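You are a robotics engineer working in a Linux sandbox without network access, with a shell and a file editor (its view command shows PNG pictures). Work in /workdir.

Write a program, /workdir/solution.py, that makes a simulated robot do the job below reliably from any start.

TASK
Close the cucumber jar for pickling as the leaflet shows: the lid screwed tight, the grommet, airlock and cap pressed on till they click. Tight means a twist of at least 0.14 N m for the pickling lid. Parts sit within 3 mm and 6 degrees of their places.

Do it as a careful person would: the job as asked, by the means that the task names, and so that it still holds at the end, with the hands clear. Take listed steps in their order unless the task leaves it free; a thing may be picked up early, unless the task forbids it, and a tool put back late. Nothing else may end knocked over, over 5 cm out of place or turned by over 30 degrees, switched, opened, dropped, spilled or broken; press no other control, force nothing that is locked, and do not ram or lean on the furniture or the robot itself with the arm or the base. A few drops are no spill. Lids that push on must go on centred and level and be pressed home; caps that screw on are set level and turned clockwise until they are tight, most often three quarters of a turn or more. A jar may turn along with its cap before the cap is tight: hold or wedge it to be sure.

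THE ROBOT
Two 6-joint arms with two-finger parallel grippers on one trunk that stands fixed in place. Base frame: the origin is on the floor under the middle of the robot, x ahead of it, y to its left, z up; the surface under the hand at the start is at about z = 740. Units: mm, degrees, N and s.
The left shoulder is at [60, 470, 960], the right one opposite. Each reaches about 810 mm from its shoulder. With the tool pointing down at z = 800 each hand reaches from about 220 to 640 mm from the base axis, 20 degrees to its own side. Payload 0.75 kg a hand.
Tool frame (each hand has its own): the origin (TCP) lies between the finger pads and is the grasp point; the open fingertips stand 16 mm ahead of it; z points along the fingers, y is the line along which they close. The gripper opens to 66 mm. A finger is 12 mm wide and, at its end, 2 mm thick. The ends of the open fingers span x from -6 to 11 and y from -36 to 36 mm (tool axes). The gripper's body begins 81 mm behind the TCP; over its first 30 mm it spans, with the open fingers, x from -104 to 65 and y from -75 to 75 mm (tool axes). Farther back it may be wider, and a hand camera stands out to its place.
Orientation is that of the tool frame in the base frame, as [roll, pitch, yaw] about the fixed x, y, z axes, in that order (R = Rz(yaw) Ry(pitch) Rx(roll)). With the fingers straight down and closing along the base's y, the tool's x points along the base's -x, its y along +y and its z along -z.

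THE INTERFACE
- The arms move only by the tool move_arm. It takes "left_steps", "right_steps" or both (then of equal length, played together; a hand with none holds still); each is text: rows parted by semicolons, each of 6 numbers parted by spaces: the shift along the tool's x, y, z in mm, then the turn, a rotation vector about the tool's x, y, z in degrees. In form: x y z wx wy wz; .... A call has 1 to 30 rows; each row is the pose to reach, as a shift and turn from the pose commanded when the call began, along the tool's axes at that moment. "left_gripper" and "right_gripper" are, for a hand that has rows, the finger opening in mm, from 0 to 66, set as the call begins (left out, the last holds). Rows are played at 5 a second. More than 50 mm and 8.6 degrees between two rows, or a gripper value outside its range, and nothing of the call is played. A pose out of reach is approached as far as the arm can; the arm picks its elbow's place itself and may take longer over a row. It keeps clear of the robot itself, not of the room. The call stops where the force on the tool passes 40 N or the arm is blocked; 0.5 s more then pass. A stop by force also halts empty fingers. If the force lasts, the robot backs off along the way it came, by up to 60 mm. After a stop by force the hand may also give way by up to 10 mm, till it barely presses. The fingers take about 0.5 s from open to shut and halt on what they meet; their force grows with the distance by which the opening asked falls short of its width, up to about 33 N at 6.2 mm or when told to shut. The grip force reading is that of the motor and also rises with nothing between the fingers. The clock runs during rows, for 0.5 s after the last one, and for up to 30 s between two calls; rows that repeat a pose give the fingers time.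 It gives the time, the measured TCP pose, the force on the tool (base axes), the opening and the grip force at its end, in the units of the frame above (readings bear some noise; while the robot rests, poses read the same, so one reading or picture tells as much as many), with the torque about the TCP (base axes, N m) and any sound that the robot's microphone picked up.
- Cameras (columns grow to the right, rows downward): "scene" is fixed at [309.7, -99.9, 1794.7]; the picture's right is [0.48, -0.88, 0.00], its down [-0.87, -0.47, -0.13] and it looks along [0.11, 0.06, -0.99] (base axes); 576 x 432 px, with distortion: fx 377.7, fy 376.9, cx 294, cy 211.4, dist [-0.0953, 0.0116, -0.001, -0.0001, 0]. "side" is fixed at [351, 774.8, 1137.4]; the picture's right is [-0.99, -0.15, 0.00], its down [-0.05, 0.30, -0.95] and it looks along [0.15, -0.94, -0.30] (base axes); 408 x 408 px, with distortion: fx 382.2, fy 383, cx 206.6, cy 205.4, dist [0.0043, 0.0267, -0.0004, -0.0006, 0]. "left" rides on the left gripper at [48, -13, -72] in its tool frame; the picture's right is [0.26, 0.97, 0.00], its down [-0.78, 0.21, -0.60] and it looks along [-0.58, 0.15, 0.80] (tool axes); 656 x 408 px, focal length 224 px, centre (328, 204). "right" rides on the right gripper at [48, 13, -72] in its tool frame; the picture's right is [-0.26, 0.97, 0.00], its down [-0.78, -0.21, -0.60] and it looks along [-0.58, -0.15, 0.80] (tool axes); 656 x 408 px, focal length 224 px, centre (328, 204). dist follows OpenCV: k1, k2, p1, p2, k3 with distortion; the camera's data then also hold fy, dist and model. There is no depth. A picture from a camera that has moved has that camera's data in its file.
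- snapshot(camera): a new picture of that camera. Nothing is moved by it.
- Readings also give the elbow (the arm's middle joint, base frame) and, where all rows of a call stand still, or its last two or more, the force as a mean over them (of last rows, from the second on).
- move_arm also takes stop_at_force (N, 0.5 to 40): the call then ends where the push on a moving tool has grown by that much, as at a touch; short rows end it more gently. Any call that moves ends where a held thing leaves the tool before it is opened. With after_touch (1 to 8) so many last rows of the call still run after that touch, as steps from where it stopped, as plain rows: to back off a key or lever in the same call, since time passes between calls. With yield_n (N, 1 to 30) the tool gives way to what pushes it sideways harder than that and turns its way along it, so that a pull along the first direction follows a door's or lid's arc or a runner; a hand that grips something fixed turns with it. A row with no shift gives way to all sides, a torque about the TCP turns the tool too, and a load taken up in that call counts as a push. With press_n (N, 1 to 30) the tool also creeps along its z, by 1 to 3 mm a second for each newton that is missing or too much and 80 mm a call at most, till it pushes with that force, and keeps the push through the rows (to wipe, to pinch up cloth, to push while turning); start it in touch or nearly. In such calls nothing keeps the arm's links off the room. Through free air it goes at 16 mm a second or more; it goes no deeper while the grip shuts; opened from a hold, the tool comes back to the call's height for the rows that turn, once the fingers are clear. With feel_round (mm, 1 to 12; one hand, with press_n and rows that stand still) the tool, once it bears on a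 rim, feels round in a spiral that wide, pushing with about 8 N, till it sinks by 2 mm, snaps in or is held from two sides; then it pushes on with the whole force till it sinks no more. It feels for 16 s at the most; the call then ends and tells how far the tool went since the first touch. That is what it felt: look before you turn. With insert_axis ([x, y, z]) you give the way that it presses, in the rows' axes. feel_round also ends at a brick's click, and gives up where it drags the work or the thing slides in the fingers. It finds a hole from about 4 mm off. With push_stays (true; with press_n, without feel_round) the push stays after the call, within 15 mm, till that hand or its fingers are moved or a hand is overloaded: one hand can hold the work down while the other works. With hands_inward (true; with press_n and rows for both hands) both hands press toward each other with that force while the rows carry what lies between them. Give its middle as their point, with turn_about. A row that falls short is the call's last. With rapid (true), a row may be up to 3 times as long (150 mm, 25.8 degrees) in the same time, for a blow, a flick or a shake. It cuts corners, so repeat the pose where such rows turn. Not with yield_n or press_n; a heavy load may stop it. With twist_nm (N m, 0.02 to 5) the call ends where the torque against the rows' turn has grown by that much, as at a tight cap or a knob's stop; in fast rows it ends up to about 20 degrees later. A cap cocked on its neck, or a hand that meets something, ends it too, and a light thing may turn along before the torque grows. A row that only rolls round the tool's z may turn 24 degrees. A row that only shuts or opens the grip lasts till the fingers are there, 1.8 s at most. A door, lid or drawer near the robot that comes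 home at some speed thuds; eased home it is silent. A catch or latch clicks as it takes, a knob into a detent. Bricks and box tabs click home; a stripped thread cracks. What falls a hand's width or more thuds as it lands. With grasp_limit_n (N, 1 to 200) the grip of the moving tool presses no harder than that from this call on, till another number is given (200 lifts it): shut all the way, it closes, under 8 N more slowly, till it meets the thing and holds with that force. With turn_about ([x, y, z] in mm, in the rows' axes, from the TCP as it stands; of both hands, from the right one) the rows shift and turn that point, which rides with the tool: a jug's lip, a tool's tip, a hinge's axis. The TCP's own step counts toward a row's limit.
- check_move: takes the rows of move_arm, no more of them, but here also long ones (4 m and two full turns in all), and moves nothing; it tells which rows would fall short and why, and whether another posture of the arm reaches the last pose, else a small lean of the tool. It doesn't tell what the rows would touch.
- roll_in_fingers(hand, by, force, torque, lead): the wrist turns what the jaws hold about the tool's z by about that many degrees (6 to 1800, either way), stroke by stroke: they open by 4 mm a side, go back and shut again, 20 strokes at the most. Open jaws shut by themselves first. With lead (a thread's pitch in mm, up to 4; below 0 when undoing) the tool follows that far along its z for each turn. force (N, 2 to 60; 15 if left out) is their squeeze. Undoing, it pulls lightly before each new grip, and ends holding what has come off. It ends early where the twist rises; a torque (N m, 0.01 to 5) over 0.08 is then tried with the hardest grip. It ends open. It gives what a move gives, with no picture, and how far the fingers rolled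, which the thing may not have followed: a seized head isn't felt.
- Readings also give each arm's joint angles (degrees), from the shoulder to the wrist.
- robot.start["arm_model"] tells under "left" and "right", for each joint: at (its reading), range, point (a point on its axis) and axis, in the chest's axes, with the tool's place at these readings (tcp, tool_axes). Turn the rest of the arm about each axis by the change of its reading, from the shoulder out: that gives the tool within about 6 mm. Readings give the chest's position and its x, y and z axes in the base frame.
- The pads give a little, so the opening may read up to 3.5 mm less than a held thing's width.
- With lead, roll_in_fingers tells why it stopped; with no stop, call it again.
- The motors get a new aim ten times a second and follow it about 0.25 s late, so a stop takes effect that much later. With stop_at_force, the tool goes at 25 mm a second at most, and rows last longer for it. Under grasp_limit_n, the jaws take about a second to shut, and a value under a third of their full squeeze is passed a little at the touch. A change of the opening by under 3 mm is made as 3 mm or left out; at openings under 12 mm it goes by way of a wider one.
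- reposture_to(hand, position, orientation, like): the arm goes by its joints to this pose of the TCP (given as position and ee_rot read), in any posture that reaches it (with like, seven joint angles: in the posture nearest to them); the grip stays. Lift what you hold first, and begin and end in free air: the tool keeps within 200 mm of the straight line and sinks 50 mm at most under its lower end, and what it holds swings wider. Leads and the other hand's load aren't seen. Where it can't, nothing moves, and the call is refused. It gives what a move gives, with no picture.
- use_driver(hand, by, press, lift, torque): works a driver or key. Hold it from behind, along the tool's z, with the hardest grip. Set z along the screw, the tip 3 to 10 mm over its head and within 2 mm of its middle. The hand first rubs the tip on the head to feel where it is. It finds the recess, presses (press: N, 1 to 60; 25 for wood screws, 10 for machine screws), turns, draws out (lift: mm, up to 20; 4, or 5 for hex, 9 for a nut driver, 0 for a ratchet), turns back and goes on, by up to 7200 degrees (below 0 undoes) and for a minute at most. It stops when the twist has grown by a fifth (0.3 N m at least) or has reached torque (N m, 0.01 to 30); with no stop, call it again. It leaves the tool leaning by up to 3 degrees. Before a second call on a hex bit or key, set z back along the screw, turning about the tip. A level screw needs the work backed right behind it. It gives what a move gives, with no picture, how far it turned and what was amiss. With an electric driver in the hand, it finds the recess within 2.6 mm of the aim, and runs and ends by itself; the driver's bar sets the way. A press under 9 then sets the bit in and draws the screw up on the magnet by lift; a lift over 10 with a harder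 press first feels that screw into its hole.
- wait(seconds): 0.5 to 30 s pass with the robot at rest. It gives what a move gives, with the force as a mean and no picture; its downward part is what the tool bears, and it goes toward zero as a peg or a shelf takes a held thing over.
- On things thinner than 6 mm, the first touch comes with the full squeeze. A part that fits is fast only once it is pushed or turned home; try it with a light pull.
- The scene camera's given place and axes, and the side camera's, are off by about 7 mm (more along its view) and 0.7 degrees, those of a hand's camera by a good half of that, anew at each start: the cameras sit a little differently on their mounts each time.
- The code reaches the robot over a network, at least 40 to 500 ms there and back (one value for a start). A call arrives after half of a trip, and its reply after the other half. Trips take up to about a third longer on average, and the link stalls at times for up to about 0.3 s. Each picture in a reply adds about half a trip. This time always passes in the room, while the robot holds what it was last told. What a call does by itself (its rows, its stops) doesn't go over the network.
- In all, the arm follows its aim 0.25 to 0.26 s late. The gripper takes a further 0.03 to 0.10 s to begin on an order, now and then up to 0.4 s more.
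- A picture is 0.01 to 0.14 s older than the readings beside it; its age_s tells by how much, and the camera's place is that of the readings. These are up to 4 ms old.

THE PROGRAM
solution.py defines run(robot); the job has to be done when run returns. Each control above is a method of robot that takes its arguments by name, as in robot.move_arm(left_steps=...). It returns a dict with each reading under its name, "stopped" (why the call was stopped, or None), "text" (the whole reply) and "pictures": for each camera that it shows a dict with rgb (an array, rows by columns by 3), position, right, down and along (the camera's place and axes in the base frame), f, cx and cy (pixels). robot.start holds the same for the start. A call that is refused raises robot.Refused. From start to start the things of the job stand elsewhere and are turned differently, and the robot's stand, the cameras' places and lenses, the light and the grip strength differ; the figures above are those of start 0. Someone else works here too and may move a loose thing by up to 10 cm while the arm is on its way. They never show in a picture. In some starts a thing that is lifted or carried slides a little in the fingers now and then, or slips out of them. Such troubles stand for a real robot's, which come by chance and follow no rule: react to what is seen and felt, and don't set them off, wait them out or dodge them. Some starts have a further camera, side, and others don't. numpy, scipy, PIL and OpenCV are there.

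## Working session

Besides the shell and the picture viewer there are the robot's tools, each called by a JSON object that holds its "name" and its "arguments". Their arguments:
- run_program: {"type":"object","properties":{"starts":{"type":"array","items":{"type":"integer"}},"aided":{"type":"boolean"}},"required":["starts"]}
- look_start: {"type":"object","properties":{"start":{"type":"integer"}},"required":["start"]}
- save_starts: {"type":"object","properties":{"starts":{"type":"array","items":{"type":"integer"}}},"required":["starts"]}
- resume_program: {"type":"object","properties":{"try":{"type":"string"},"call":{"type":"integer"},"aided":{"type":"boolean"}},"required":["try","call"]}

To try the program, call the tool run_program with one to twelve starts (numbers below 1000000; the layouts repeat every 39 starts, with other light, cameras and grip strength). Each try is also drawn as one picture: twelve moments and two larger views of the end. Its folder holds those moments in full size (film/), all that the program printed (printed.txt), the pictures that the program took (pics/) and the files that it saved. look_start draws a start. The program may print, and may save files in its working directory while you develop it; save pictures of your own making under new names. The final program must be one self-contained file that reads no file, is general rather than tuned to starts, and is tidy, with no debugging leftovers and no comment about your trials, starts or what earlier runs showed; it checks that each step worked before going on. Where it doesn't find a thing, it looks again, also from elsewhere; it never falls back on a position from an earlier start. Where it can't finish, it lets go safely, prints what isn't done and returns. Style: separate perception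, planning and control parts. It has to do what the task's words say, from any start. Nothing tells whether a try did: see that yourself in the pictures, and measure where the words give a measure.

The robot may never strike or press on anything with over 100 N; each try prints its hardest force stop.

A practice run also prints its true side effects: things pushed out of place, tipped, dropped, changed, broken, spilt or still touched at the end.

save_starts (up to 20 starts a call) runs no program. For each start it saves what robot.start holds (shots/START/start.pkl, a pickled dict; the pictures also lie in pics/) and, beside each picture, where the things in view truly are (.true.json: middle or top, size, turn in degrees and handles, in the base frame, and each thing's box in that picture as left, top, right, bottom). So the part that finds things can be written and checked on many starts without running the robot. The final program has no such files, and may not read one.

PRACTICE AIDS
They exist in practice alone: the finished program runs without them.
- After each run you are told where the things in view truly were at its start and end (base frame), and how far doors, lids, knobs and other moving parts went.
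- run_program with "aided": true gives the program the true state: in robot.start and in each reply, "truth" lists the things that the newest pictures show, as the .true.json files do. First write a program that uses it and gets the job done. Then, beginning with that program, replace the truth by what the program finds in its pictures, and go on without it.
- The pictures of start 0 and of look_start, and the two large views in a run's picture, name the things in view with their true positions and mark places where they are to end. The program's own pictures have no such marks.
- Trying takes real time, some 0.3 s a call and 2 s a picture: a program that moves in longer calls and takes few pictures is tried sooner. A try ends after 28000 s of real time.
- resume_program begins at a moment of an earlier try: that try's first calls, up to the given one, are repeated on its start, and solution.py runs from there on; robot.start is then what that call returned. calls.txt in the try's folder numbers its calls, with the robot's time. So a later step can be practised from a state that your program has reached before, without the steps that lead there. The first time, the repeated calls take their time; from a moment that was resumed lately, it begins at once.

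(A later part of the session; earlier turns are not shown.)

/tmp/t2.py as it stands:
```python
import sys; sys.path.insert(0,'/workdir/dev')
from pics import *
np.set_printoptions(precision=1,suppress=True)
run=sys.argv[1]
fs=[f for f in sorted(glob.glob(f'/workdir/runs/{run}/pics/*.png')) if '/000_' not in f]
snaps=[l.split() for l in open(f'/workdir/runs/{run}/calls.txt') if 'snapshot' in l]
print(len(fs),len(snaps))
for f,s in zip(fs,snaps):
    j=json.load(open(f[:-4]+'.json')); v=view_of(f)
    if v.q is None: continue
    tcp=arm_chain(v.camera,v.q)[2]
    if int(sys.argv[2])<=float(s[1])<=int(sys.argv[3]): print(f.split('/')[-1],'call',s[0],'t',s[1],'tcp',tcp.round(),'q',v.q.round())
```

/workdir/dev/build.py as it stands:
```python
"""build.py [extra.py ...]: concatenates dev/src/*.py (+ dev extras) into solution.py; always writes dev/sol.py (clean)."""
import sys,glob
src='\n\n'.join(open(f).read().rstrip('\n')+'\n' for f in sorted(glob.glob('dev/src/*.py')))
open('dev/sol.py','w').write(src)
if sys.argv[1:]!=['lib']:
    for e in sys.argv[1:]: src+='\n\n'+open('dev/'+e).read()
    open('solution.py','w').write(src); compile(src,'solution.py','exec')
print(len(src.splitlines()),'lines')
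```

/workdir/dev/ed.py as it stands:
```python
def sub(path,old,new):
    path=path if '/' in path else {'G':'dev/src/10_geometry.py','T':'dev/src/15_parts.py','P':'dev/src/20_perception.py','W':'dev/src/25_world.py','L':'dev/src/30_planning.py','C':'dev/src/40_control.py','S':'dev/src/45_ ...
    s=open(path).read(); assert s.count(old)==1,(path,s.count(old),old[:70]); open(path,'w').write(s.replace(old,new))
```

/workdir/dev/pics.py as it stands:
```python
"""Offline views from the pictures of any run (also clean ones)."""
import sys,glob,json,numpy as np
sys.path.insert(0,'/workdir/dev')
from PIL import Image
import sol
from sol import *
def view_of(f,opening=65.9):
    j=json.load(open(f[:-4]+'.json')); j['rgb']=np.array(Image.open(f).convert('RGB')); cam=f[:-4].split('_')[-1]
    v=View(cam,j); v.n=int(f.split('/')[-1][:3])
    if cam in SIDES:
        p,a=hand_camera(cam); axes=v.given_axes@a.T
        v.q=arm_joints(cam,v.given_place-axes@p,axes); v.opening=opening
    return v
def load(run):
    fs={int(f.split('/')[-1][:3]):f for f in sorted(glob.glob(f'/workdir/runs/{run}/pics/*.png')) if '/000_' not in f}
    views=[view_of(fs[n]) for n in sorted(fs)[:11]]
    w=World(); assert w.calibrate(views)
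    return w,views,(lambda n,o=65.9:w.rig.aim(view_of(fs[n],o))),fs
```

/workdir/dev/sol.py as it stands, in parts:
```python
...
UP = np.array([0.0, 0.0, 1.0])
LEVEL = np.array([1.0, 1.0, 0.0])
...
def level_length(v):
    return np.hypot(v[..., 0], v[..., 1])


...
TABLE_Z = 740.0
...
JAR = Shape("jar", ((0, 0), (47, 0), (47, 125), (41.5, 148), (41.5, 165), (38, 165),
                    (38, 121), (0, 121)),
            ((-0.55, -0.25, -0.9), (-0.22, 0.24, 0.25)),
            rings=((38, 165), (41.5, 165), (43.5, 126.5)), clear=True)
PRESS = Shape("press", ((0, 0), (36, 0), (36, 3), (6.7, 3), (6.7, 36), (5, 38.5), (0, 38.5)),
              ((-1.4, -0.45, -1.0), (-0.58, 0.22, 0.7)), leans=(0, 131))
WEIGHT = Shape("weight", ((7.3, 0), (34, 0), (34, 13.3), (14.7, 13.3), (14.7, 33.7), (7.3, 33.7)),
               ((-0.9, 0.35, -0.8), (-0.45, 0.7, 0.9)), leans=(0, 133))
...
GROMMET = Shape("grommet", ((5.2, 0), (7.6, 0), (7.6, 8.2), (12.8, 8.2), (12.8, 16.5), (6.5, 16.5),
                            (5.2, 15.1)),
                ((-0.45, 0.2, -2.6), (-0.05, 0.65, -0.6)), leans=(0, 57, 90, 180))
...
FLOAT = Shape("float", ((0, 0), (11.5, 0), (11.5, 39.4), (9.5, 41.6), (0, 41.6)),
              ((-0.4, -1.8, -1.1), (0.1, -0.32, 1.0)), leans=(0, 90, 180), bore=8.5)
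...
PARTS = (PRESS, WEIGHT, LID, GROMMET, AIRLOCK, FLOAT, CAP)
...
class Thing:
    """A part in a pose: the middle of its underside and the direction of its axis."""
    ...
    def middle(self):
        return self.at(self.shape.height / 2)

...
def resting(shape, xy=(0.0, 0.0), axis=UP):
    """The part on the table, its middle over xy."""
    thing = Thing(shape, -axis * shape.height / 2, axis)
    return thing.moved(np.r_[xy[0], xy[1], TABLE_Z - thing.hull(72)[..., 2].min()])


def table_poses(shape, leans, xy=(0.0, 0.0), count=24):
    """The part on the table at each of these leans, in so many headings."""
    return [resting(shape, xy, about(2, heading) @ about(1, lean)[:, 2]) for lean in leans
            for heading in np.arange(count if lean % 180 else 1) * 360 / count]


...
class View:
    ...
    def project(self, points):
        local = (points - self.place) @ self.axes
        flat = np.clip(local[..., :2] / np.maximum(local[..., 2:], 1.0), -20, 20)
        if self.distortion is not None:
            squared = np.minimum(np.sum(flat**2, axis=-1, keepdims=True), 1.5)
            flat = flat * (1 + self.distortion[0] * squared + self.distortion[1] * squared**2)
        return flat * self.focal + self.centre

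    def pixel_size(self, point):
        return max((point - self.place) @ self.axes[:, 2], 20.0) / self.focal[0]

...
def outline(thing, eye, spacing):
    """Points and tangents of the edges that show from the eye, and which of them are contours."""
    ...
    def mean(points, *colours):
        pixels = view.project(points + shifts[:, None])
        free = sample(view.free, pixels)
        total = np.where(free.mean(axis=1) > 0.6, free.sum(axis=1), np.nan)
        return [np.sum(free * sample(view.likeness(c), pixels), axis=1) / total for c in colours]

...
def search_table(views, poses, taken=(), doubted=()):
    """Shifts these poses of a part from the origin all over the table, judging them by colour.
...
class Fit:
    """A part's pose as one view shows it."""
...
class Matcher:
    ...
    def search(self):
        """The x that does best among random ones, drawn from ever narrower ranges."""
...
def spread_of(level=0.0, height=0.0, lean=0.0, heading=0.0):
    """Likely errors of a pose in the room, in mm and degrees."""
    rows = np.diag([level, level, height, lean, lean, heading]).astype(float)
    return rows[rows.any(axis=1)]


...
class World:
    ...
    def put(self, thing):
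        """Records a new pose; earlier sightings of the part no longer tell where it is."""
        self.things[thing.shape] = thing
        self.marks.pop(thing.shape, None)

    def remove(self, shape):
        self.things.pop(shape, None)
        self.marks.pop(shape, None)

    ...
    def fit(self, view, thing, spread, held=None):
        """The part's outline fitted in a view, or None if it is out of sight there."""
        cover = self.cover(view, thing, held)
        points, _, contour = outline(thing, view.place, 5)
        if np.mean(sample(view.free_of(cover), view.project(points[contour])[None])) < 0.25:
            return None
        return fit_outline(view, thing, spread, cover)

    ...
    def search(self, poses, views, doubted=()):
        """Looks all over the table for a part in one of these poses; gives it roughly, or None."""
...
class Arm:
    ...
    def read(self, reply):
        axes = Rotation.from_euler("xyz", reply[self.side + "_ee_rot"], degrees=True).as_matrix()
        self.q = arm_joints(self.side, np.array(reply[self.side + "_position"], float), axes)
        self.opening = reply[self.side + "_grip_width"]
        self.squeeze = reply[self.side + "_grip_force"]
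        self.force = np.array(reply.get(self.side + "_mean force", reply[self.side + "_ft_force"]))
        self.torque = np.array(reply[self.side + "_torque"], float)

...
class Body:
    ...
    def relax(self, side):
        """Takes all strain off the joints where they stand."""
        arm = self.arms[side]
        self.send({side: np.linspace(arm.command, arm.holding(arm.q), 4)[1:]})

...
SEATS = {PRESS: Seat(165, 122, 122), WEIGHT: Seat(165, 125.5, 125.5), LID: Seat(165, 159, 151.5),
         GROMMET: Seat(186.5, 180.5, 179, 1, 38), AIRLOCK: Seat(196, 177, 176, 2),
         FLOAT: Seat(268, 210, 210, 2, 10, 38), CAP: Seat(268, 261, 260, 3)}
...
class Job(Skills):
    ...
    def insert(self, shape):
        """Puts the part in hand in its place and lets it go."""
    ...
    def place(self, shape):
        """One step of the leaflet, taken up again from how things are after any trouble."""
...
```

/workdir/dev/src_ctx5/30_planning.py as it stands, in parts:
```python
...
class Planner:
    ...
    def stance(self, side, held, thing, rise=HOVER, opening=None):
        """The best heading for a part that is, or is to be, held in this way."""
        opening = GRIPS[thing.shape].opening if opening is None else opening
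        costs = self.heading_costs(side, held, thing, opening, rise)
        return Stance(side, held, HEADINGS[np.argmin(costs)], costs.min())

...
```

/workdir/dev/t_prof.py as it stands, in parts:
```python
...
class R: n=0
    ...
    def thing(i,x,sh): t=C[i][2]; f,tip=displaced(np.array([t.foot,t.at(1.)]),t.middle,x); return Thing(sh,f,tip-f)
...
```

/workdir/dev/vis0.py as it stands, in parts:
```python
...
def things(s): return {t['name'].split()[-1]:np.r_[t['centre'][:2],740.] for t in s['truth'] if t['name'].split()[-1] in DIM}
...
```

View /workdir/v/c212.png

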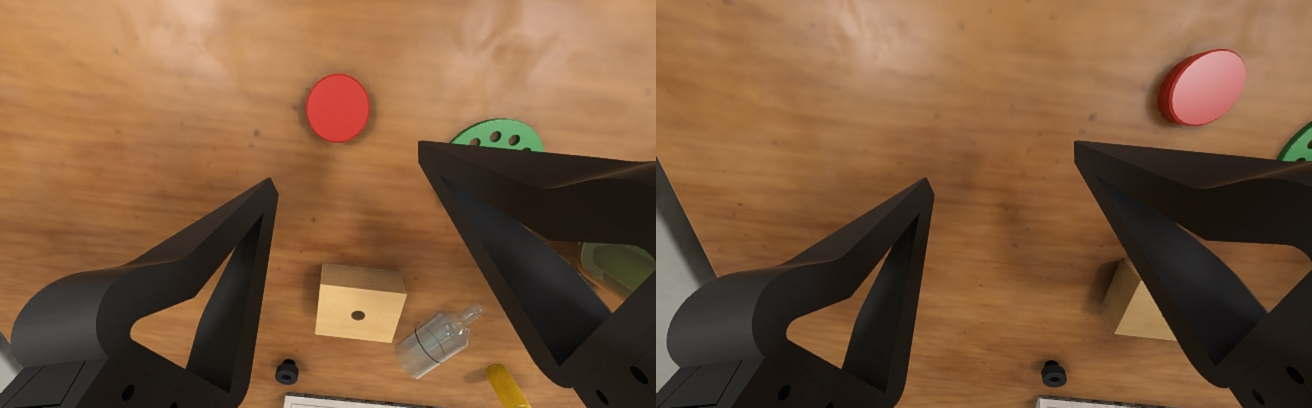

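```bash
cd /workdir && python3 - <<'E'
import sys; sys.path.insert(0,'dev')
from ed import sub
sub('P','''        return self.support > 0.55 and self.support * self.visible > 0.2 and self.colour > 0.3
''','''        """Whether the view bears it out; glare may pale a part whose outline is beyond doubt."""
        return (self.support > 0.55 and self.support * self.visible > 0.2
                and self.colour > (0.1 if self.support > 0.85 else 0.3))
''')
sub('W','''        fit = max(fits, key=Fit.evidence, default=None)
        return fit if fit and fit.good else None
''','''        return max((fit for fit in fits if fit.good), key=Fit.evidence, default=None)
''')
E
python3 dev/build.py; cat runs/057_start236/printed.txt; python3 /tmp/t2.py 057_start236 0 260 | tail -42; ls runs/057_start236/film
```

```text
2428 lines
press: in place
weight: in place
lid: tight, with a twist of 0.55 N m read at the wrist
lid: in place
grommet: in place
airlock: in place
float: in place
cap: in place
71 71
002_left.png call 2 t 2.1 tcp [ 260.  201. 1060.] q [51. -3. 93.  3. 92. 51.]
003_right.png call 3 t 2.7 tcp [ 260. -200. 1060.] q [51. -3. 93.  4. 92. 52.]
005_left.png call 5 t 5.2 tcp [ 432.  192. 1048.] q [ 30.  30.  51.  16. 109.  11.]
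007_right.png call 6 t 5.8 tcp [ 433. -190. 1050.] q [ 31.  30.  50.  16. 110.  11.]
009_left.png call 8 t 8.2 tcp [ 441.  299. 1041.] q [ 30.  18.  70. -11. 102.  17.]
010_right.png call 9 t 8.8 tcp [ 439. -300. 1040.] q [ 29.  18.  71. -11. 101.  17.]
013_left.png call 11 t 12.6 tcp [ 380.  401. 1051.] q [  7. -14. 108.  10.  74. -79.]
014_right.png call 12 t 13.2 tcp [ 379. -400. 1051.] q [  7. -14. 109.  10.  73. -79.]
016_left.png call 14 t 16.1 tcp [ 290.  299. 1067.] q [ 32.  -2.  93.   7. 108. -21.]
017_right.png call 15 t 16.6 tcp [ 292. -300. 1069.] q [ 31.  -2.  93.   8. 108. -20.]
023_right.png call 19 t 42.5 tcp [498. -61. 984.] q [42. 47. 31.  3. 89.  1.]
025_right.png call 21 t 46.4 tcp [268. -94. 832.] q [ 61.  20. 111.   1.  36.   7.]
028_right.png call 23 t 48.7 tcp [267. -91. 785.] q [ 61.  26. 112.   0.  28.   8.]
036_right.png call 30 t 57.4 tcp [267. -87. 835.] q [ 62.  20. 110.   0.  36.   8.]
039_right.png call 32 t 61.7 tcp [ 559. -190. 1039.] q [ 27.  37.  39.   6.  89. -13.]
042_right.png call 35 t 65.5 tcp [511. -69. 945.] q [41. 45. 44.  3. 77.  0.]
065_right.png call 54 t 86.5 tcp [509. -67. 901.] q [41. 43. 55.  3. 65.  0.]
071_right.png call 59 t 92.5 tcp [ 500.  -60. 1006.] q [42. 47. 27.  2. 90.  2.]
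074_right.png call 61 t 96.2 tcp [367. 137. 844.] q [63. 56. 46.  1. 46.  3.]
076_right.png call 63 t 98.5 tcp [368. 136. 789.] q [63. 61. 47.  0. 41.  4.]
086_right.png call 71 t 108.0 tcp [368. 136. 828.] q [63. 57. 47.  1. 45.  3.]
088_right.png call 73 t 111.0 tcp [459.   9. 994.] q [51. 34. 58. -4. 57. 12.]
092_right.png call 76 t 115.0 tcp [506. -69. 955.] q [41. 30. 73.  2. 45.  1.]
111_right.png call 93 t 133.7 tcp [511. -70. 909.] q [41. 33. 76.  1. 38.  2.]
118_right.png call 99 t 141.0 tcp [498. -61. 998.] q [42. 37. 49.  2. 73.  2.]
121_right.png call 101 t 146.3 tcp [456.  71. 868.] q [ 57.  57.  40. -15.  58.  38.]
124_right.png call 104 t 150.0 tcp [488.  69. 794.] q [ 57.  60.  52. -36.  34.  58.]
131_right.png call 110 t 157.3 tcp [487.  69. 833.] q [ 57.  56.  52. -32.  38.  53.]
133_right.png call 112 t 160.1 tcp [453.  29. 994.] q [ 56.  33.  64. -21.  46.  36.]
137_right.png call 115 t 164.1 tcp [505. -74. 956.] q [ 44.  25.  85. -16.  29.  27.]
147_right.png call 124 t 174.0 tcp [508. -74. 943.] q [ 44.  26.  86. -19.  26.  30.]
151_right.png call 128 t 179.1 tcp [ 480.  -73. 1057.] q [45. 25. 61. -5. 64. 16.]
154_right.png call 130 t 182.4 tcp [509. -68. 971.] q [ 37.  44.  41.  16.  80. -50.]
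167_right.png call 142 t 202.6 tcp [511. -70. 963.] q [ 36.  45.  41.  17.  80. -50.]
176_right.png call 150 t 216.8 tcp [510. -70. 964.] q [ 36.  44.  42.  17.  80. -50.]
185_right.png call 158 t 231.2 tcp [509. -70. 963.] q [ 36.  44.  44.  17.  78. -51.]
199_right.png call 170 t 251.2 tcp [510. -71. 961.] q [ 36.  44.  44.  16.  78. -50.]
00_0s.png
01_19s.png
02_61s.png
03_84s.png
04_107s.png
05_135s.png
06_182s.png
07_237s.png
08_294s.png
09_368s.png
10_456s.png
11_534s.png
```

```bash
cd /workdir && cat > /tmp/a236.py <<'E'
import sys; sys.path.insert(0,'/workdir/dev')
from pics import *
from PIL import ImageDraw
np.set_printoptions(precision=2,suppress=True)
w,views,V,fs=load('057_start236')
jar=w.search(table_poses(JAR,[0]),views); print('jar',jar.foot)
for s in PARTS: w.remove(s)
tiles=[]
for n,o,shapes in ((23,66,[JAR]),(71,66,[PRESS,JAR]),(88,28,[PRESS,JAR]),(111,28,[JAR]),(118,66,[WEIGHT,JAR]),(133,40,[WEIGHT,JAR])):
    v=V(n,o); w.things={}; out=[]
    fits=[]
    for s in shapes:
        g=Thing(s,jar.foot*LEVEL+(TABLE_Z+(0 if s is JAR else SEATS[s].rest))*UP); w.things[s]=g
    for s in shapes:
        f=w.fit(v,w.things[s],spread_of(2,0.7))
        if f: w.put(f.thing); fits.append(f); out.append(f'{s.name} {f.thing.foot} sup {f.support:.2f} vis {f.visible:.2f}')
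        if s is JAR and n==23: jar=f.thing
    print(n,'cam',v.place.round(),*out,sep=' | ')
    c=v.project(jar.foot+150*UP); s=int(62/v.pixel_size(jar.foot+160*UP)); x0,y0=int(c[0])-s,int(c[1])-s
    im=Image.open(fs[n]).convert('RGB').crop((x0,y0,x0+2*s,y0+2*s)).resize((640,640),Image.BICUBIC); d=ImageDraw.Draw(im); k=320/s
    for f in fits:
        for p in v.project(outline(f.thing,v.place,5)[0]):
            x,y=(p+0.5-[x0,y0])*k; d.ellipse((x-1,y-1,x+1,y+1),fill='red' if f.thing.shape is JAR else 'yellow')
    d.text((4,4),str(n),fill='white'); tiles.append(im)
im=Image.new('RGB',(1920,1280))
for i,t in enumerate(tiles): im.paste(t,(640*(i%3),640*(i//3)))
im.save('v/236_a.png')
E
python3 /tmp/a236.py
```

```text
jar [509.93 -76.99 740.  ]
23 | cam | [ 447.  -98. 1041.] | jar [511.5  -75.26 738.78] sup 0.73 vis 1.00
71 | cam | [ 447.  -98. 1061.] | press [512.33 -74.36 862.37] sup 0.82 vis 1.00 | jar [511.66 -75.4  739.22] sup 0.68 vis 0.82
88 | cam | [ 395.  -38. 1026.] | press [511.49 -74.44 862.14] sup 0.90 vis 0.80 | jar [510.98 -75.46 739.55] sup 0.73 vis 0.60
111 | cam | [ 444. -115.  941.] | jar [509.68 -75.02 739.66] sup 0.53 vis 0.61
118 | cam | [ 439. -102. 1045.] | weight [511.21 -74.82 865.32] sup 0.92 vis 1.00 | jar [509.94 -75.99 739.2 ] sup 0.64 vis 0.64
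133 | cam | [ 378.   -6. 1013.] | weight [511.46 -74.99 865.35] sup 0.84 vis 0.79 | jar [510.73 -75.48 739.57] sup 0.64 vis 0.40
```

View /workdir/v/236_a.png

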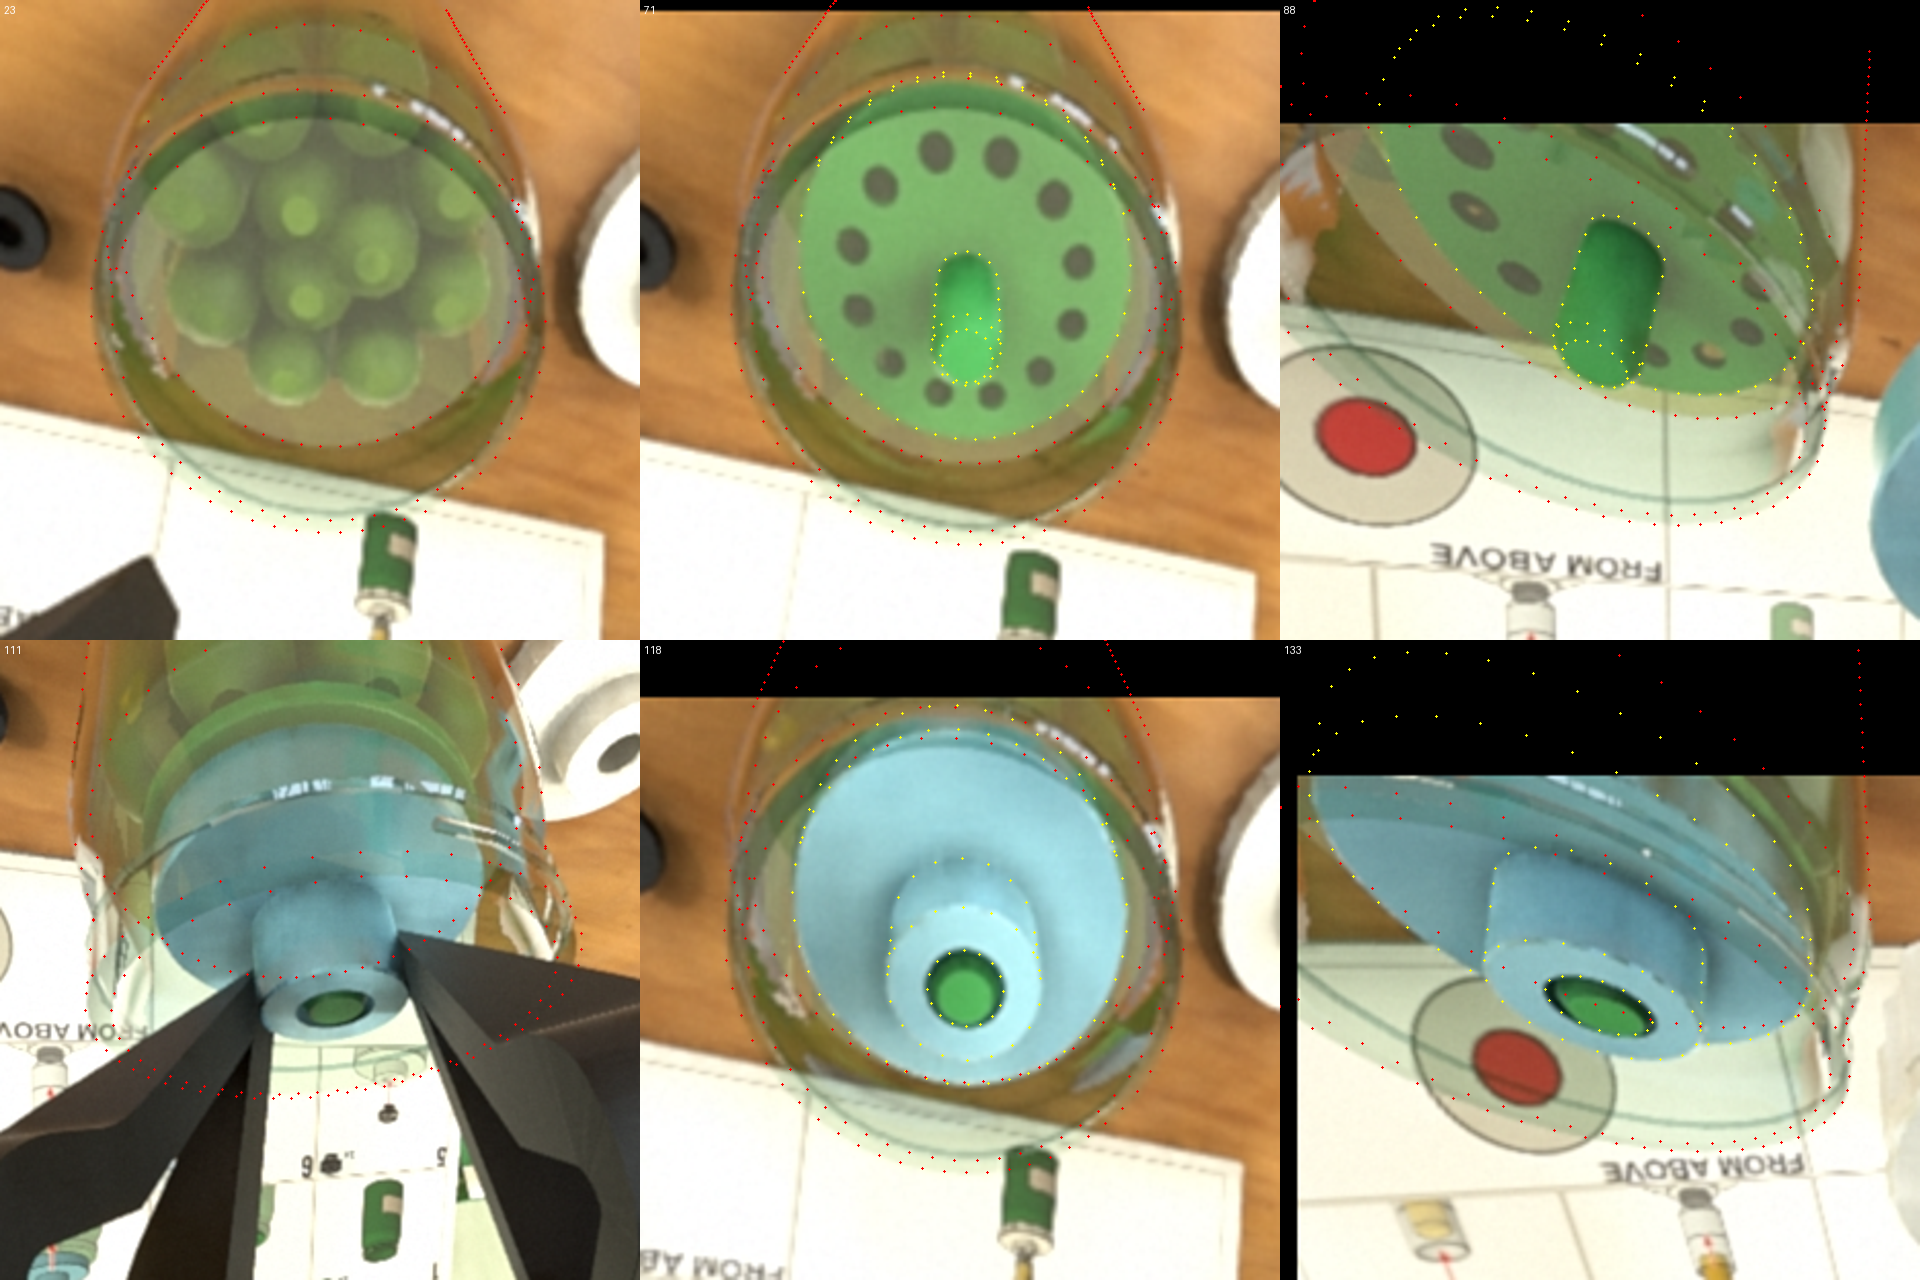

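```bash
cd /workdir && ls -d runs/0[345]*/rec.pkl | wc -l; cat > dev/t_drift.py <<'E'
import pickle,glob,re,sys,numpy as np
np.set_printoptions(precision=1,suppress=True)
out=[]
for f in sorted(glob.glob('/workdir/runs/0[345]*/rec.pkl')):
    run=f.split('/')[-2]
    if int(run[:3]) not in (36,37,38,39,40,48,50,51,52): continue
    log=open(f[:-7]+'log.txt').read()
    m=re.search(r'^ *(\d+) +[\d.]+ CHECKPOINT lid',log,re.M)
    if not m: continue
    n0=int(m[1]); st=re.findall(r'STRAY ([\d.]+) \[(.*?)\]',log)
    S=[]; h=open(f,'rb'); i=0
    while True:
        try: nm,kw,r=pickle.load(h)
        except Exception: break
        T={t['name']:t for t in (r.get('truth') or [])}
        if i>=n0 and 'cucumber jar' in T and 'pickling weight' in T:
            j,w=T['cucumber jar'],T['pickling weight']; S.append((i,*(np.array(w['centre'])-j['centre'])[:2],j['yaw'],*j['centre'][:2]))
        i+=1
    if len(S)<3: continue
    S=np.array(S); out.append((run,st[-1],S))
    print(run,'stray',st[-1][0],'[%s]'%' '.join(st[-1][1].split()),'true first',S[0,1:3],'last',S[-1,1:3],'jar turn %.0f'%((S[-1,3]-S[0,3]+180)%360-180),'move',S[-1,4:]-S[0,4:],flush=True)
pickle.dump(out,open('/tmp/drift.pkl','wb'))
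E
timeout 550 python3 dev/t_drift.py | cut -c1-130
```

```text
105
036_start1016 stray 0.9 [0.7 0.6] true first [1. 1.] last [1. 1.] jar turn -5 move [ 1. -3.]
036_start1071 stray 1.1 [-0.7 0.9] true first [0. 1.] last [0. 2.] jar turn -1 move [0. 0.]
036_start44 stray 0.6 [0.1 0.6] true first [1. 0.] last [0. 0.] jar turn -6 move [0. 0.]
036_start47 stray 0.9 [0.2 0.9] true first [0. 2.] last [-1.  1.] jar turn -4 move [0. 1.]
036_start48 stray 0.5 [-0.5 -0.2] true first [ 0. -1.] last [-1.  0.] jar turn 0 move [1. 0.]
036_start49 stray 0.7 [-0.1 -0.7] true first [1. 0.] last [ 0. -1.] jar turn 0 move [0. 1.]
036_start50 stray 0.5 [-0.1 -0.4] true first [ 0. -1.] last [0. 0.] jar turn -1 move [ 0. -1.]
036_start51 stray 0.1 [-0. -0.] true first [0. 0.] last [2. 0.] jar turn -10 move [ 0. -3.]
037_start52 stray 0.6 [-0.5 -0.2] true first [-1.  0.] last [-1.  0.] jar turn -1 move [0. 0.]
037_start53 stray 0.5 [-0.4 -0.3] true first [-1.  0.] last [0. 0.] jar turn 0 move [-1.  0.]
037_start54 stray 0.5 [-0.1 -0.5] true first [0. 0.] last [1. 0.] jar turn -5 move [-1.  0.]
037_start55 stray 0.8 [-0. 0.8] true first [0. 0.] last [0. 1.] jar turn -3 move [ 1. -1.]
037_start56 stray 0.3 [-0. -0.3] true first [ 0. -1.] last [1. 0.] jar turn -5 move [-2. -1.]
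037_start57 stray 1.1 [-0.8 -0.8] true first [ 0. -1.] last [-1. -1.] jar turn -1 move [0. 0.]
037_start58 stray 0.6 [-0.5 0.3] true first [0. 0.] last [1. 1.] jar turn -2 move [ 0. -2.]
037_start59 stray 1.0 [0.9 0.4] true first [0. 0.] last [1. 0.] jar turn -7 move [-2.  0.]
038_start60 stray 0.7 [-0. 0.7] true first [0. 1.] last [-1.  2.] jar turn 0 move [1. 0.]
038_start61 stray 1.2 [0.4 -1.1] true first [ 1. -1.] last [ 0. -2.] jar turn 0 move [1. 0.]
038_start62 stray 1.3 [0. 1.3] true first [1. 1.] last [0. 2.] jar turn 1 move [ 1. -1.]
038_start63 stray 1.1 [-0.3 1.] true first [0. 2.] last [0. 2.] jar turn 0 move [1. 0.]
038_start64 stray 1.5 [-0.3 -1.4] true first [ 0. -2.] last [1. 0.] jar turn -7 move [4. 0.]
038_start65 stray 0.3 [-0. 0.3] true first [0. 1.] last [1. 0.] jar turn -1 move [-1.  1.]
038_start66 stray 0.3 [-0.2 -0.1] true first [0. 0.] last [0. 0.] jar turn 0 move [-1.  0.]
038_start67 stray 0.3 [-0.3 0.] true first [0. 0.] last [0. 1.] jar turn -2 move [1. 0.]
039_start47 stray 0.8 [-0.8 -0.1] true first [-1.  0.] last [0. 0.] jar turn -2 move [0. 0.]
039_start59 stray 0.4 [-0.3 0.2] true first [0. 0.] last [1. 1.] jar turn -5 move [-1. -1.]
039_start61 stray 0.6 [0.5 0.4] true first [1. 0.] last [1. 0.] jar turn -2 move [ 0. -1.]
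039_start64 stray 1.0 [-0.7 -0.7] true first [-1. -1.] last [-2.  1.] jar turn -8 move [5. 1.]
039_start69 stray 0.5 [0.3 -0.4] true first [0. 0.] last [0. 0.] jar turn -1 move [0. 0.]
039_start70 stray 0.5 [0.2 -0.5] true first [1. 0.] last [ 0. -1.] jar turn 0 move [0. 0.]
039_start71 stray 0.5 [-0.5 -0.1] true first [0. 0.] last [-1.  0.] jar turn -1 move [1. 0.]
039_start72 stray 0.6 [0.6 0.] true first [0. 0.] last [1. 0.] jar turn 0 move [ 0. -1.]
040_start39 stray 0.1 [0. 0.1] true first [0. 0.] last [0. 0.] jar turn -8 move [-1.  0.]
040_start45 stray 0.5 [-0.5 -0.1] true first [-1.  0.] last [0. 1.] jar turn 0 move [ 0. -2.]
040_start73 stray 1.0 [0.8 0.7] true first [1. 1.] last [1. 1.] jar turn -1 move [ 0. -1.]
040_start74 stray 1.0 [-0.9 -0.3] true first [-1. -1.] last [-1. -1.] jar turn -1 move [0. 0.]
040_start75 stray 0.8 [-0.7 -0.3] true first [0. 0.] last [0. 0.] jar turn -1 move [0. 0.]
040_start76 stray 0.1 [-0. 0.1] true first [0. 0.] last [0. 0.] jar turn 0 move [0. 0.]
040_start77 stray 0.6 [-0.6 -0.1] true first [ 0. -1.] last [1. 0.] jar turn -2 move [-1. -1.]
040_start78 stray 0.4 [-0.2 0.3] true first [1. 1.] last [1. 0.] jar turn -9 move [0. 1.]
048_start84 stray 0.8 [-0.6 -0.6] true first [ 0. -1.] last [0. 0.] jar turn 0 move [0. 0.]
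048_start85 stray 0.7 [0.6 0.3] true first [1. 1.] last [1. 0.] jar turn -6 move [0. 0.]
048_start86 stray 1.1 [0.4 -1.] true first [ 1. -1.] last [ 1. -1.] jar turn -4 move [-1. -1.]
048_start87 stray 0.3 [-0.2 0.2] true first [1. 0.] last [0. 0.] jar turn -2 move [0. 1.]
048_start88 stray 0.5 [-0.1 0.5] true first [1. 0.] last [0. 0.] jar turn -4 move [1. 1.]
048_start89 stray 1.1 [-0.3 1.] true first [0. 1.] last [0. 1.] jar turn -1 move [0. 0.]
048_start90 stray 1.3 [-0.1 1.3] true first [0. 1.] last [1. 1.] jar turn -4 move [-1.  0.]
048_start91 stray 1.1 [0.2 1.1] true first [1. 1.] last [1. 1.] jar turn -9 move [ 0. -1.]
050_start92 stray 0.9 [-0.6 0.7] true first [-1.  0.] last [-1.  0.] jar turn -6 move [0. 0.]
050_start93 stray 0.4 [0.1 -0.3] true first [0. 0.] last [0. 1.] jar turn 0 move [ 0. -1.]
050_start94 stray 0.4 [0.2 -0.4] true first [ 0. -1.] last [1. 0.] jar turn -5 move [ 0. -1.]
050_start95 stray 0.4 [0.3 -0.3] true first [ 0. -1.] last [1. 0.] jar turn -2 move [ 0. -2.]
050_start96 stray 0.2 [-0.1 0.1] true first [0. 0.] last [1. 0.] jar turn -1 move [ 2. -1.]
050_start97 stray 0.3 [-0.3 0.2] true first [0. 0.] last [0. 0.] jar turn -5 move [-1.  1.]
050_start98 stray 0.6 [-0.1 0.5] true first [0. 0.] last [0. 0.] jar turn -2 move [0. 0.]
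050_start99 stray 0.3 [-0.2 0.3] true first [0. 0.] last [-1.  0.] jar turn 1 move [1. 0.]
051_start100 stray 0.1 [0.1 -0.1] true first [ 1. -1.] last [0. 0.] jar turn 0 move [ 2. -1.]
051_start101 stray 0.7 [0.5 -0.4] true first [1. 0.] last [ 1. -1.] jar turn -3 move [0. 1.]
051_start102 stray 0.1 [0.1 -0.1] true first [ 0. -1.] last [-1.  0.] jar turn 0 move [ 1. -1.]
051_start103 stray 0.9 [-0.1 -0.9] true first [ 0. -1.] last [0. 0.] jar turn -4 move [3. 1.]
051_start104 stray 0.8 [0.7 -0.4] true first [1. 0.] last [0. 0.] jar turn 0 move [0. 0.]
051_start105 stray 0.7 [-0.2 0.6] true first [0. 1.] last [1. 1.] jar turn -6 move [-1. -1.]
051_start106 stray 1.1 [-0.9 0.6] true first [-1.  0.] last [0. 2.] jar turn -2 move [0. 0.]
051_start107 stray 1.1 [-1. 0.2] true first [-1.  0.] last [1. 2.] jar turn -8 move [-1. -1.]
052_start108 stray 0.8 [-0.8 0.1] true first [-1.  0.] last [2. 0.] jar turn 0 move [-1.  0.]
052_start109 stray 1.0 [-0.7 0.7] true first [0. 0.] last [0. 1.] jar turn -1 move [1. 0.]
052_start110 stray 1.0 [-0.4 0.9] true first [0. 0.] last [0. 1.] jar turn -7 move [-1.  1.]
052_start111 stray 1.3 [-1.3 0.3] true first [0. 0.] last [0. 1.] jar turn 0 move [1. 0.]
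052_start112 stray 0.6 [0.3 -0.5] true first [ 1. -1.] last [1. 0.] jar turn -13 move [-1. -4.]
052_start113 stray 0.1 [-0.1 0.1] true first [0. 0.] last [1. 0.] jar turn -3 move [ 0. -2.]
052_start114 stray 0.8 [-0.7 -0.4] true first [0. 0.] last [0. 0.] jar turn -2 move [0. 1.]
052_start115 stray 1.0 [-0.9 0.5] true first [-1.  1.] last [-1.  1.] jar turn -5 move [-1. -2.]
```

```bash
cd /workdir && python3 - <<'E'
import pickle,re,numpy as np
np.set_printoptions(precision=2,suppress=True,linewidth=200)
out=pickle.load(open('/tmp/drift.pkl','rb'))
stages=['lid','SCREW','grommet','airlock','float','cap']
D=[]
for run,st,S in out:
    log=open(f'/workdir/runs/{run}/log.txt').read()
    marks=[]
    for s in stages:
        m=re.search(r'^ *(\d+) +[\d.]+ (CHECKPOINT )?%s\b'%s,log,re.M); marks.append(int(m[1]) if m else 10**6)
    marks.append(10**7)
    means=[S[(S[:,0]>=a)&(S[:,0]<b),1:3].mean(axis=0) if ((S[:,0]>=a)&(S[:,0]<b)).any() else np.full(2,np.nan) for a,b in zip(marks,marks[1:])]
    D.append(means)
    if run in('051_start107','052_start108','036_start51','038_start64','039_start64','051_start106'):
        print(run,marks[:-1]); last=None
        print('   ',' '.join('%d:(%d,%d)'%tuple(r[:3]) for i,r in enumerate(S) if i==0 or (r[1:3]!=S[i-1,1:3]).any()))
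D=np.array(D)
print('mean by stage',np.nanmean(D,axis=0).round(2).tolist())
print('rms change from first',np.sqrt(np.nanmean(np.sum((D-D[:,:1])**2,axis=2),axis=0)))
print('rms offset',np.sqrt(np.nanmean(np.sum(D**2,axis=2),axis=0)))
E
```

```text
036_start51 [112, 140, 190, 228, 264, 302]
    112:(0,0) 162:(1,0) 174:(0,0) 175:(1,0) 183:(1,1) 185:(2,0)
038_start64 [126, 170, 255, 345, 408, 435]
    126:(0,-2) 163:(0,-1) 180:(0,-2) 182:(0,-1) 192:(1,-2) 194:(0,-1) 204:(1,-2) 205:(0,-1) 206:(1,-1) 221:(0,-1) 222:(1,-1) 230:(2,-1) 231:(1,-1) 249:(1,0) 250:(1,-1) 251:(1,0) 341:(1,-1) 342:(1,0)
039_start64 [85, 109, 180, 254, 329, 363]
    85:(-1,-1) 103:(0,0) 104:(-1,0) 115:(0,-1) 116:(0,-2) 117:(-2,0) 125:(-1,-1) 127:(-2,-1) 133:(-2,0) 134:(-2,1) 135:(-3,1) 154:(-2,1) 155:(-2,0) 157:(-2,1)
051_start106 [84, 115, 144, 183, 223, 257]
    84:(-1,0) 219:(-1,1) 220:(0,2)
051_start107 [100, 129, 175, 221, 272, 300]
    100:(-1,0) 120:(-1,1) 157:(0,1) 161:(1,2) 257:(0,2) 258:(1,2)
052_start108 [94, 124, 164, 202, 276, 306]
    94:(-1,0) 117:(0,0) 187:(2,0)
mean by stage [[0.08, 0.01], [0.03, 0.18], [0.21, 0.27], [0.23, 0.25], [0.24, 0.27], [0.24, 0.28]]
rms change from first [0.   0.69 1.04 1.1  1.14 1.12]
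rms offset [0.91 0.95 1.14 1.15 1.2  1.18]
```

```bash
cd /workdir && cat > /tmp/jolt.py <<'E'
import pickle,sys,numpy as np
run,a,b=sys.argv[1],int(sys.argv[2]),int(sys.argv[3])
h=open(f'/workdir/runs/{run}/rec.pkl','rb'); i=0
L={}
for l in open(f'/workdir/runs/{run}/log.txt'):
    try: L.setdefault(int(l.split()[0]),[]).append(l.strip())
    except: pass
while i<=b:
    nm,kw,r=pickle.load(h); T={t['name']:t for t in (r.get('truth') or [])}
    if i>=a:
        j,w=T.get('cucumber jar'),T.get('pickling weight')
        s=(j and w) and 'jar %s y%d t%d w %s'%(j['centre'],j['yaw'],j['tilt'],(np.array(w['centre'])-j['centre'])[:2])
        print(i,s,'|',' ; '.join(' '.join(x.split()[2:]) for x in L.get(i,[]) if 'fit' not in x)[:135])
    i+=1
E
python3 /tmp/jolt.py 052_start108 178 190; python3 /tmp/jolt.py 051_start107 150 163; python3 /tmp/jolt.py 051_start106 213 222
```

```text
178 jar [276.0, -153.0, 823.0] y-62 t0 w [0. 0.] | mv r 3 p [ 275.5 -149.8 957.7] F [-0.5 0.6 0.9] tz 0.04 g 23.7 4.0
179 jar [276.0, -153.0, 823.0] y-62 t0 w [0. 0.] | 
180 jar [276.0, -153.0, 823.0] y-62 t0 w [0. 0.] | mv r 2 p [ 276.4 -149.2 953.1] F [1. 0.9 2.5] tz -0.01 g 23.8 5.0 ; off [0.8 0.7 8. ]
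181 jar [276.0, -153.0, 823.0] y-62 t0 w [0. 0.] | mv r 2 p [ 275.1 -150.3 953.6] F [-0.8 -0.1 0.8] tz 0.06 g 23.8 4.3 ; off [-0.6 -0.5 8.5]
182 jar [276.0, -153.0, 823.0] y-62 t0 w [0. 0.] | mv r 2 p [ 275.3 -150.1 952.2] F [-0.6 -0.4 4.7] tz 0.04 g 23.8 4.9 ; off [-0.5 -0.4 7.1]
183 jar [276.0, -153.0, 823.0] y-62 t0 w [0. 0.] | mv r 2 p [ 276.6 -148.4 950.4] F [-0.2 0.7 4.5] tz -0.04 g 23.8 4.9 ; off [1. 1.5 5.3]
184 jar [276.0, -153.0, 823.0] y-62 t0 w [0. 0.] | mv r 2 p [ 276.3 -149.1 949.9] F [0.6 1.8 2.5] tz -0.03 g 23.8 5.5 ; off [0.7 0.8 4.8]
185 jar [276.0, -153.0, 823.0] y-62 t0 w [0. 0.] | mv r 2 p [ 276. -149.8 947.6] F [2.3 4.8 5.4] tz 0.07 g 23.8 5.5 ; off [0.3 0. 2.5]
186 jar [276.0, -153.0, 823.0] y-62 t0 w [0. 0.] | mv r 2 p [ 275.6 -150.5 945.1] F [2.4 4.1 7.1] tz 0.02 g 23.8 4.8 ; off [-0.1 -0.7 0. ] ; LOWERED True ; LEAVE
187 jar [276.0, -153.0, 823.0] y-62 t0 w [2. 0.] | mv r 2 p [ 277.5 -152.9 945. ] F [1.3 1.5 3.6] tz -0.03 g 37.8 0.0
188 jar [276.0, -153.0, 823.0] y-62 t0 w [2. 0.] | mv r 3 p [ 277. -150.5 980.8] F [-0.1 -0.3 -2. ] tz -0.05 g 37.8 0.0 ; INSPECT
189 jar [276.0, -153.0, 823.0] y-62 t0 w [2. 0.] | mv r 2 p [ 276.8 -150.3 981.6] F [-0.4 -0.6 -0.5] tz -0.01 g 49.8 0.1
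190 jar [276.0, -153.0, 823.0] y-62 t0 w [2. 0.] | PRESS_HOME
150 jar [459.0, -73.0, 822.0] y-9 t0 w [-1.  1.] | 
151 jar [459.0, -73.0, 822.0] y-9 t0 w [-1.  1.] | mv r 3 p [455.7 -65.3 934.1] F [1.2 0.8 1.1] tz -0.02 g 54.7 0.1
152 jar [459.0, -73.0, 822.0] y-9 t0 w [-1.  1.] | mv r 2 p [456.2 -64.8 930.7] F [1.8 3.8 0.7] tz -0.1 g 54.7 0.0 ; off [-0.3 0.5 -1.6]
153 jar [459.0, -73.0, 822.0] y-9 t0 w [-1.  1.] | mv r 2 p [456.3 -64.9 930.6] F [1.4 2.1 1.2] tz -0.04 g 54.7 0.0 ; off [-0.2 0.4 -1.7]
154 jar [459.0, -73.0, 822.0] y-9 t0 w [-1.  1.] | mv r 2 p [457.5 -66.4 930.4] F [0.6 1.4 0.2] tz -0.06 g 54.7 0.1 ; off [ 1.1 -1.1 -1.9]
155 jar [459.0, -73.0, 822.0] y-9 t0 w [-1.  1.] | mv r 2 p [455.6 -65.8 931.7] F [-6.1 -5.2 -0.9] tz 0.0 g 54.7 0.1 ; off [-0.9 -0.5 -0.6]
156 jar [459.0, -73.0, 823.0] y-9 t0 w [-1.  1.] | mv r 4 p [456.1 -65.3 931.9] F [-2.9 -2.3 -0.1] tz -0.04 g 40.9 32.8
157 jar [459.0, -73.0, 823.0] y-9 t0 w [0. 1.] | mv r 21 p [460.2 -67.3 929.3] F [0.8 0.1 2.1] tz -0.24 g 40.9 32.7 {'twist_nm': 0.14} {'stopped': 'stopped in row 21 (right hand): the 
158 jar [459.0, -73.0, 822.0] y-9 t0 w [0. 1.] | mv r 5 p [459.8 -67.6 928.9] F [ 1.2 0.4 15.3] tz 0.27 g 40.9 32.8 ; swung 154.0 0.27
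159 jar [459.0, -73.0, 822.0] y-9 t0 w [0. 1.] | mv r 5 p [459.1 -67.5 926.7] F [-0.3 -0.7 13.4] tz 0.29 g 40.5 32.6 ; swung 164.0 0.29
160 jar [459.0, -73.0, 822.0] y-9 t0 w [0. 1.] | mv r 3 p [458.9 -67.7 926.8] F [5. 6.4 5.9] tz -0.32 g 40.5 31.5
161 jar [459.0, -73.0, 822.0] y-9 t0 w [1. 2.] | mv r 2 p [459.9 -66.9 927.1] F [6.2 7.1 4.9] tz -0.06 g 55.1 0.2
162 jar [459.0, -73.0, 822.0] y-9 t0 w [1. 2.] | mv r 23 p [454.2 -65.1 948.1] F [-6.4 -5.8 -2.2] tz -0.05 g 55.5 0.2
163 jar [459.0, -73.0, 822.0] y-9 t0 w [1. 2.] | 
213 jar [319.0, 117.0, 823.0] y-151 t0 w [-1.  0.] | LOWERED True
214 jar [319.0, 117.0, 823.0] y-151 t0 w [-1.  0.] | mv r 4 p [ 312.2 119.2 1001.6] F [-1.6 -2. 8.9] tz -0.04 g 32.2 31.5
215 jar [319.0, 117.0, 823.0] y-151 t0 w [-1.  0.] | mv r 4 p [ 311.9 119.4 1001.3] F [ 0.5 0.8 13.2] tz 0.0 g 32.2 31.3
216 jar [319.0, 117.0, 823.0] y-151 t0 w [-1.  0.] | mv r 4 p [ 311.7 119.4 1001.2] F [ 0.3 0. 15.8] tz -0.06 g 32.0 31.5
217 jar [319.0, 117.0, 823.0] y-151 t0 w [-1.  0.] | mv r 4 p [ 311.6 119.5 1001. ] F [-1.1 -1.6 18.2] tz 0.03 g 32.0 31.5
218 jar [319.0, 117.0, 823.0] y-151 t0 w [-1.  0.] | mv r 4 p [ 311.7 119.7 1000.2] F [ 2.2 4.4 19.3] tz -0.07 g 32.0 31.7 {'heard': 'snap'}
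219 jar [319.0, 116.0, 823.0] y-152 t0 w [-1.  1.] | mv r 3 p [ 311.8 119.2 1000.8] F [-0.5 -4.3 -3.8] tz 0.02 g 32.0 30.8 ; LEAVE
220 jar [319.0, 117.0, 823.0] y-152 t0 w [0. 2.] | mv r 2 p [ 312.6 119.5 1002.2] F [-0.9 -3.6 -1.4] tz -0.03 g 49.1 0.1
221 jar [319.0, 117.0, 823.0] y-152 t0 w [0. 2.] | mv r 3 p [ 313.5 119.2 1052.6] F [-0.1 -0.5 -2.4] tz -0.01 g 49.1 0.0 ; INSPECT
222 jar [319.0, 117.0, 823.0] y-152 t0 w [0. 2.] | mv r 4 p [ 310.9 119.5 1089. ] F [0.2 1.2 1.2] tz -0.06 g 49.1 0.0
```

```bash
cd /workdir && python3 - <<'E'
import sys; sys.path.insert(0,'dev')
from ed import sub
sub('J','''        if bears:
            self.body.relax(stance.side)
        if shape is GROMMET:''','''        if bears or shape is GROMMET:
            self.body.relax(stance.side)
        if shape is GROMMET:''')
sub('J','for allowed in (1.4, 1.8, 2.2):','for allowed in (1.1, 1.5, 2.0):')
E
python3 dev/build.py
cat > dev/t_colour.py <<'E'
import sys; sys.path.insert(0,'/workdir/dev')
from pics import *
import glob
from multiprocessing import Pool
OLD=replace(FLOAT,colour=((-0.4,-1.8,-0.7),(0.1,-0.32,1.0)))
def one(run):
    w,views,V,fs=load(run); t=w.things.get(FLOAT)
    if t is None: return run,'NO FLOAT'
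    def tally(sh):
        F=[search_table([v],[resting(sh)]) for v in views]; F=[(level_length(a.middle-t.middle)<25,s) for a,s in F if s>0.45]
        return sum(ok for ok,_ in F),sum(not ok for ok,_ in F)
    return run,t.middle[:2].round(),tally(OLD),tally(FLOAT),len(w.marks)
runs=[r.split('/')[-1] for r in sorted(glob.glob('/workdir/runs/05[3467]_*'))]
with Pool(3) as p:
    for r in p.imap(one,runs): print(*r,flush=True)
E
timeout 570 python3 dev/t_colour.py
```

```text
2428 lines
053_start200 [ 233. -264.] (np.int64(6), 0) (np.int64(6), 0) 5
053_start201 [ 559. -113.] (np.int64(8), 0) (np.int64(8), 0) 5
053_start202 [ 305. -238.] (np.int64(8), 0) (np.int64(8), 0) 5
053_start203 [ 243. -220.] (np.int64(4), 0) (np.int64(4), 0) 5
053_start204 [521. -35.] (np.int64(7), 0) (np.int64(7), 0) 5
053_start205 [386. -60.] (np.int64(7), 0) (np.int64(7), 0) 5
053_start206 [489. -36.] (np.int64(6), 0) (np.int64(6), 0) 5
053_start207 [ 259. -128.] (np.int64(7), 0) (np.int64(7), 0) 5
054_start208 [ 294. -230.] (np.int64(6), 0) (np.int64(6), 0) 5
054_start209 [471. -92.] (np.int64(7), 0) (np.int64(7), 0) 5
054_start210 [478. -63.] (np.int64(9), 0) (np.int64(9), 0) 5
054_start211 [ 510. -251.] (np.int64(6), 0) (np.int64(6), 0) 5
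054_start212 [ 545. -178.] (np.int64(7), 0) (np.int64(7), 0) 5
054_start213 [ 302. -250.] (np.int64(5), 0) (np.int64(5), 0) 5
054_start214 [ 345. -488.] (np.int64(5), 0) (np.int64(5), 0) 5
054_start215 [ 367. -306.] (np.int64(8), 0) (np.int64(8), 0) 5
056_start216 [643.  39.] (np.int64(7), 0) (np.int64(7), 0) 5
056_start217 [ 601. -196.] (np.int64(7), 0) (np.int64(7), 0) 5
056_start218 [ 259. -205.] (np.int64(6), 0) (np.int64(6), 0) 5
056_start219 [494. -82.] (np.int64(8), 0) (np.int64(8), 0) 5
056_start220 [ 488. -147.] (np.int64(8), 0) (np.int64(8), 0) 5
056_start221 [ 558. -243.] (np.int64(5), 0) (np.int64(5), 0) 5
056_start222 [466. -71.] (np.int64(8), 0) (np.int64(8), 0) 5
056_start223 [ 457. -260.] (np.int64(8), 0) (np.int64(8), 0) 5
057_start220 [ 488. -147.] (np.int64(8), 0) (np.int64(8), 0) 5
057_start224 [ 439. -174.] (np.int64(7), 0) (np.int64(7), 0) 5
057_start227 [ 309. -382.] (np.int64(5), 0) (np.int64(5), 0) 5
057_start236 [ 487. -242.] (np.int64(8), 0) (np.int64(8), 0) 5
057_start237 [ 282. -127.] (np.int64(6), 0) (np.int64(6), 0) 5
057_start241 [ 305. -240.] (np.int64(7), 0) (np.int64(7), 0) 5
057_start244 [384. -61.] (np.int64(7), 0) (np.int64(7), 0) 5
057_start259 [ 489. -147.] (np.int64(8), 0) (np.int64(8), 0) 5
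```

```bash
cd /workdir && python3 dev/build.py && md5sum solution.py && awk 'length>100' solution.py | wc -l && timeout 400 python3 dev/mock.py 3 | tail -4
```

```text
2428 lines
c7f3c4d07accc81780a47079ede4497f  solution.py
0
3 TypeError("Fit.__init__() missing 1 required positional argument: 'information'") fit:89 < fit:999 < track:1877 < find_jar:1888 < take_stock:2396 < run:2421 < <module>:98 sim 30 calls 9 pics 12 cpu 1 on 0 clicks 0 turn 0 []
```

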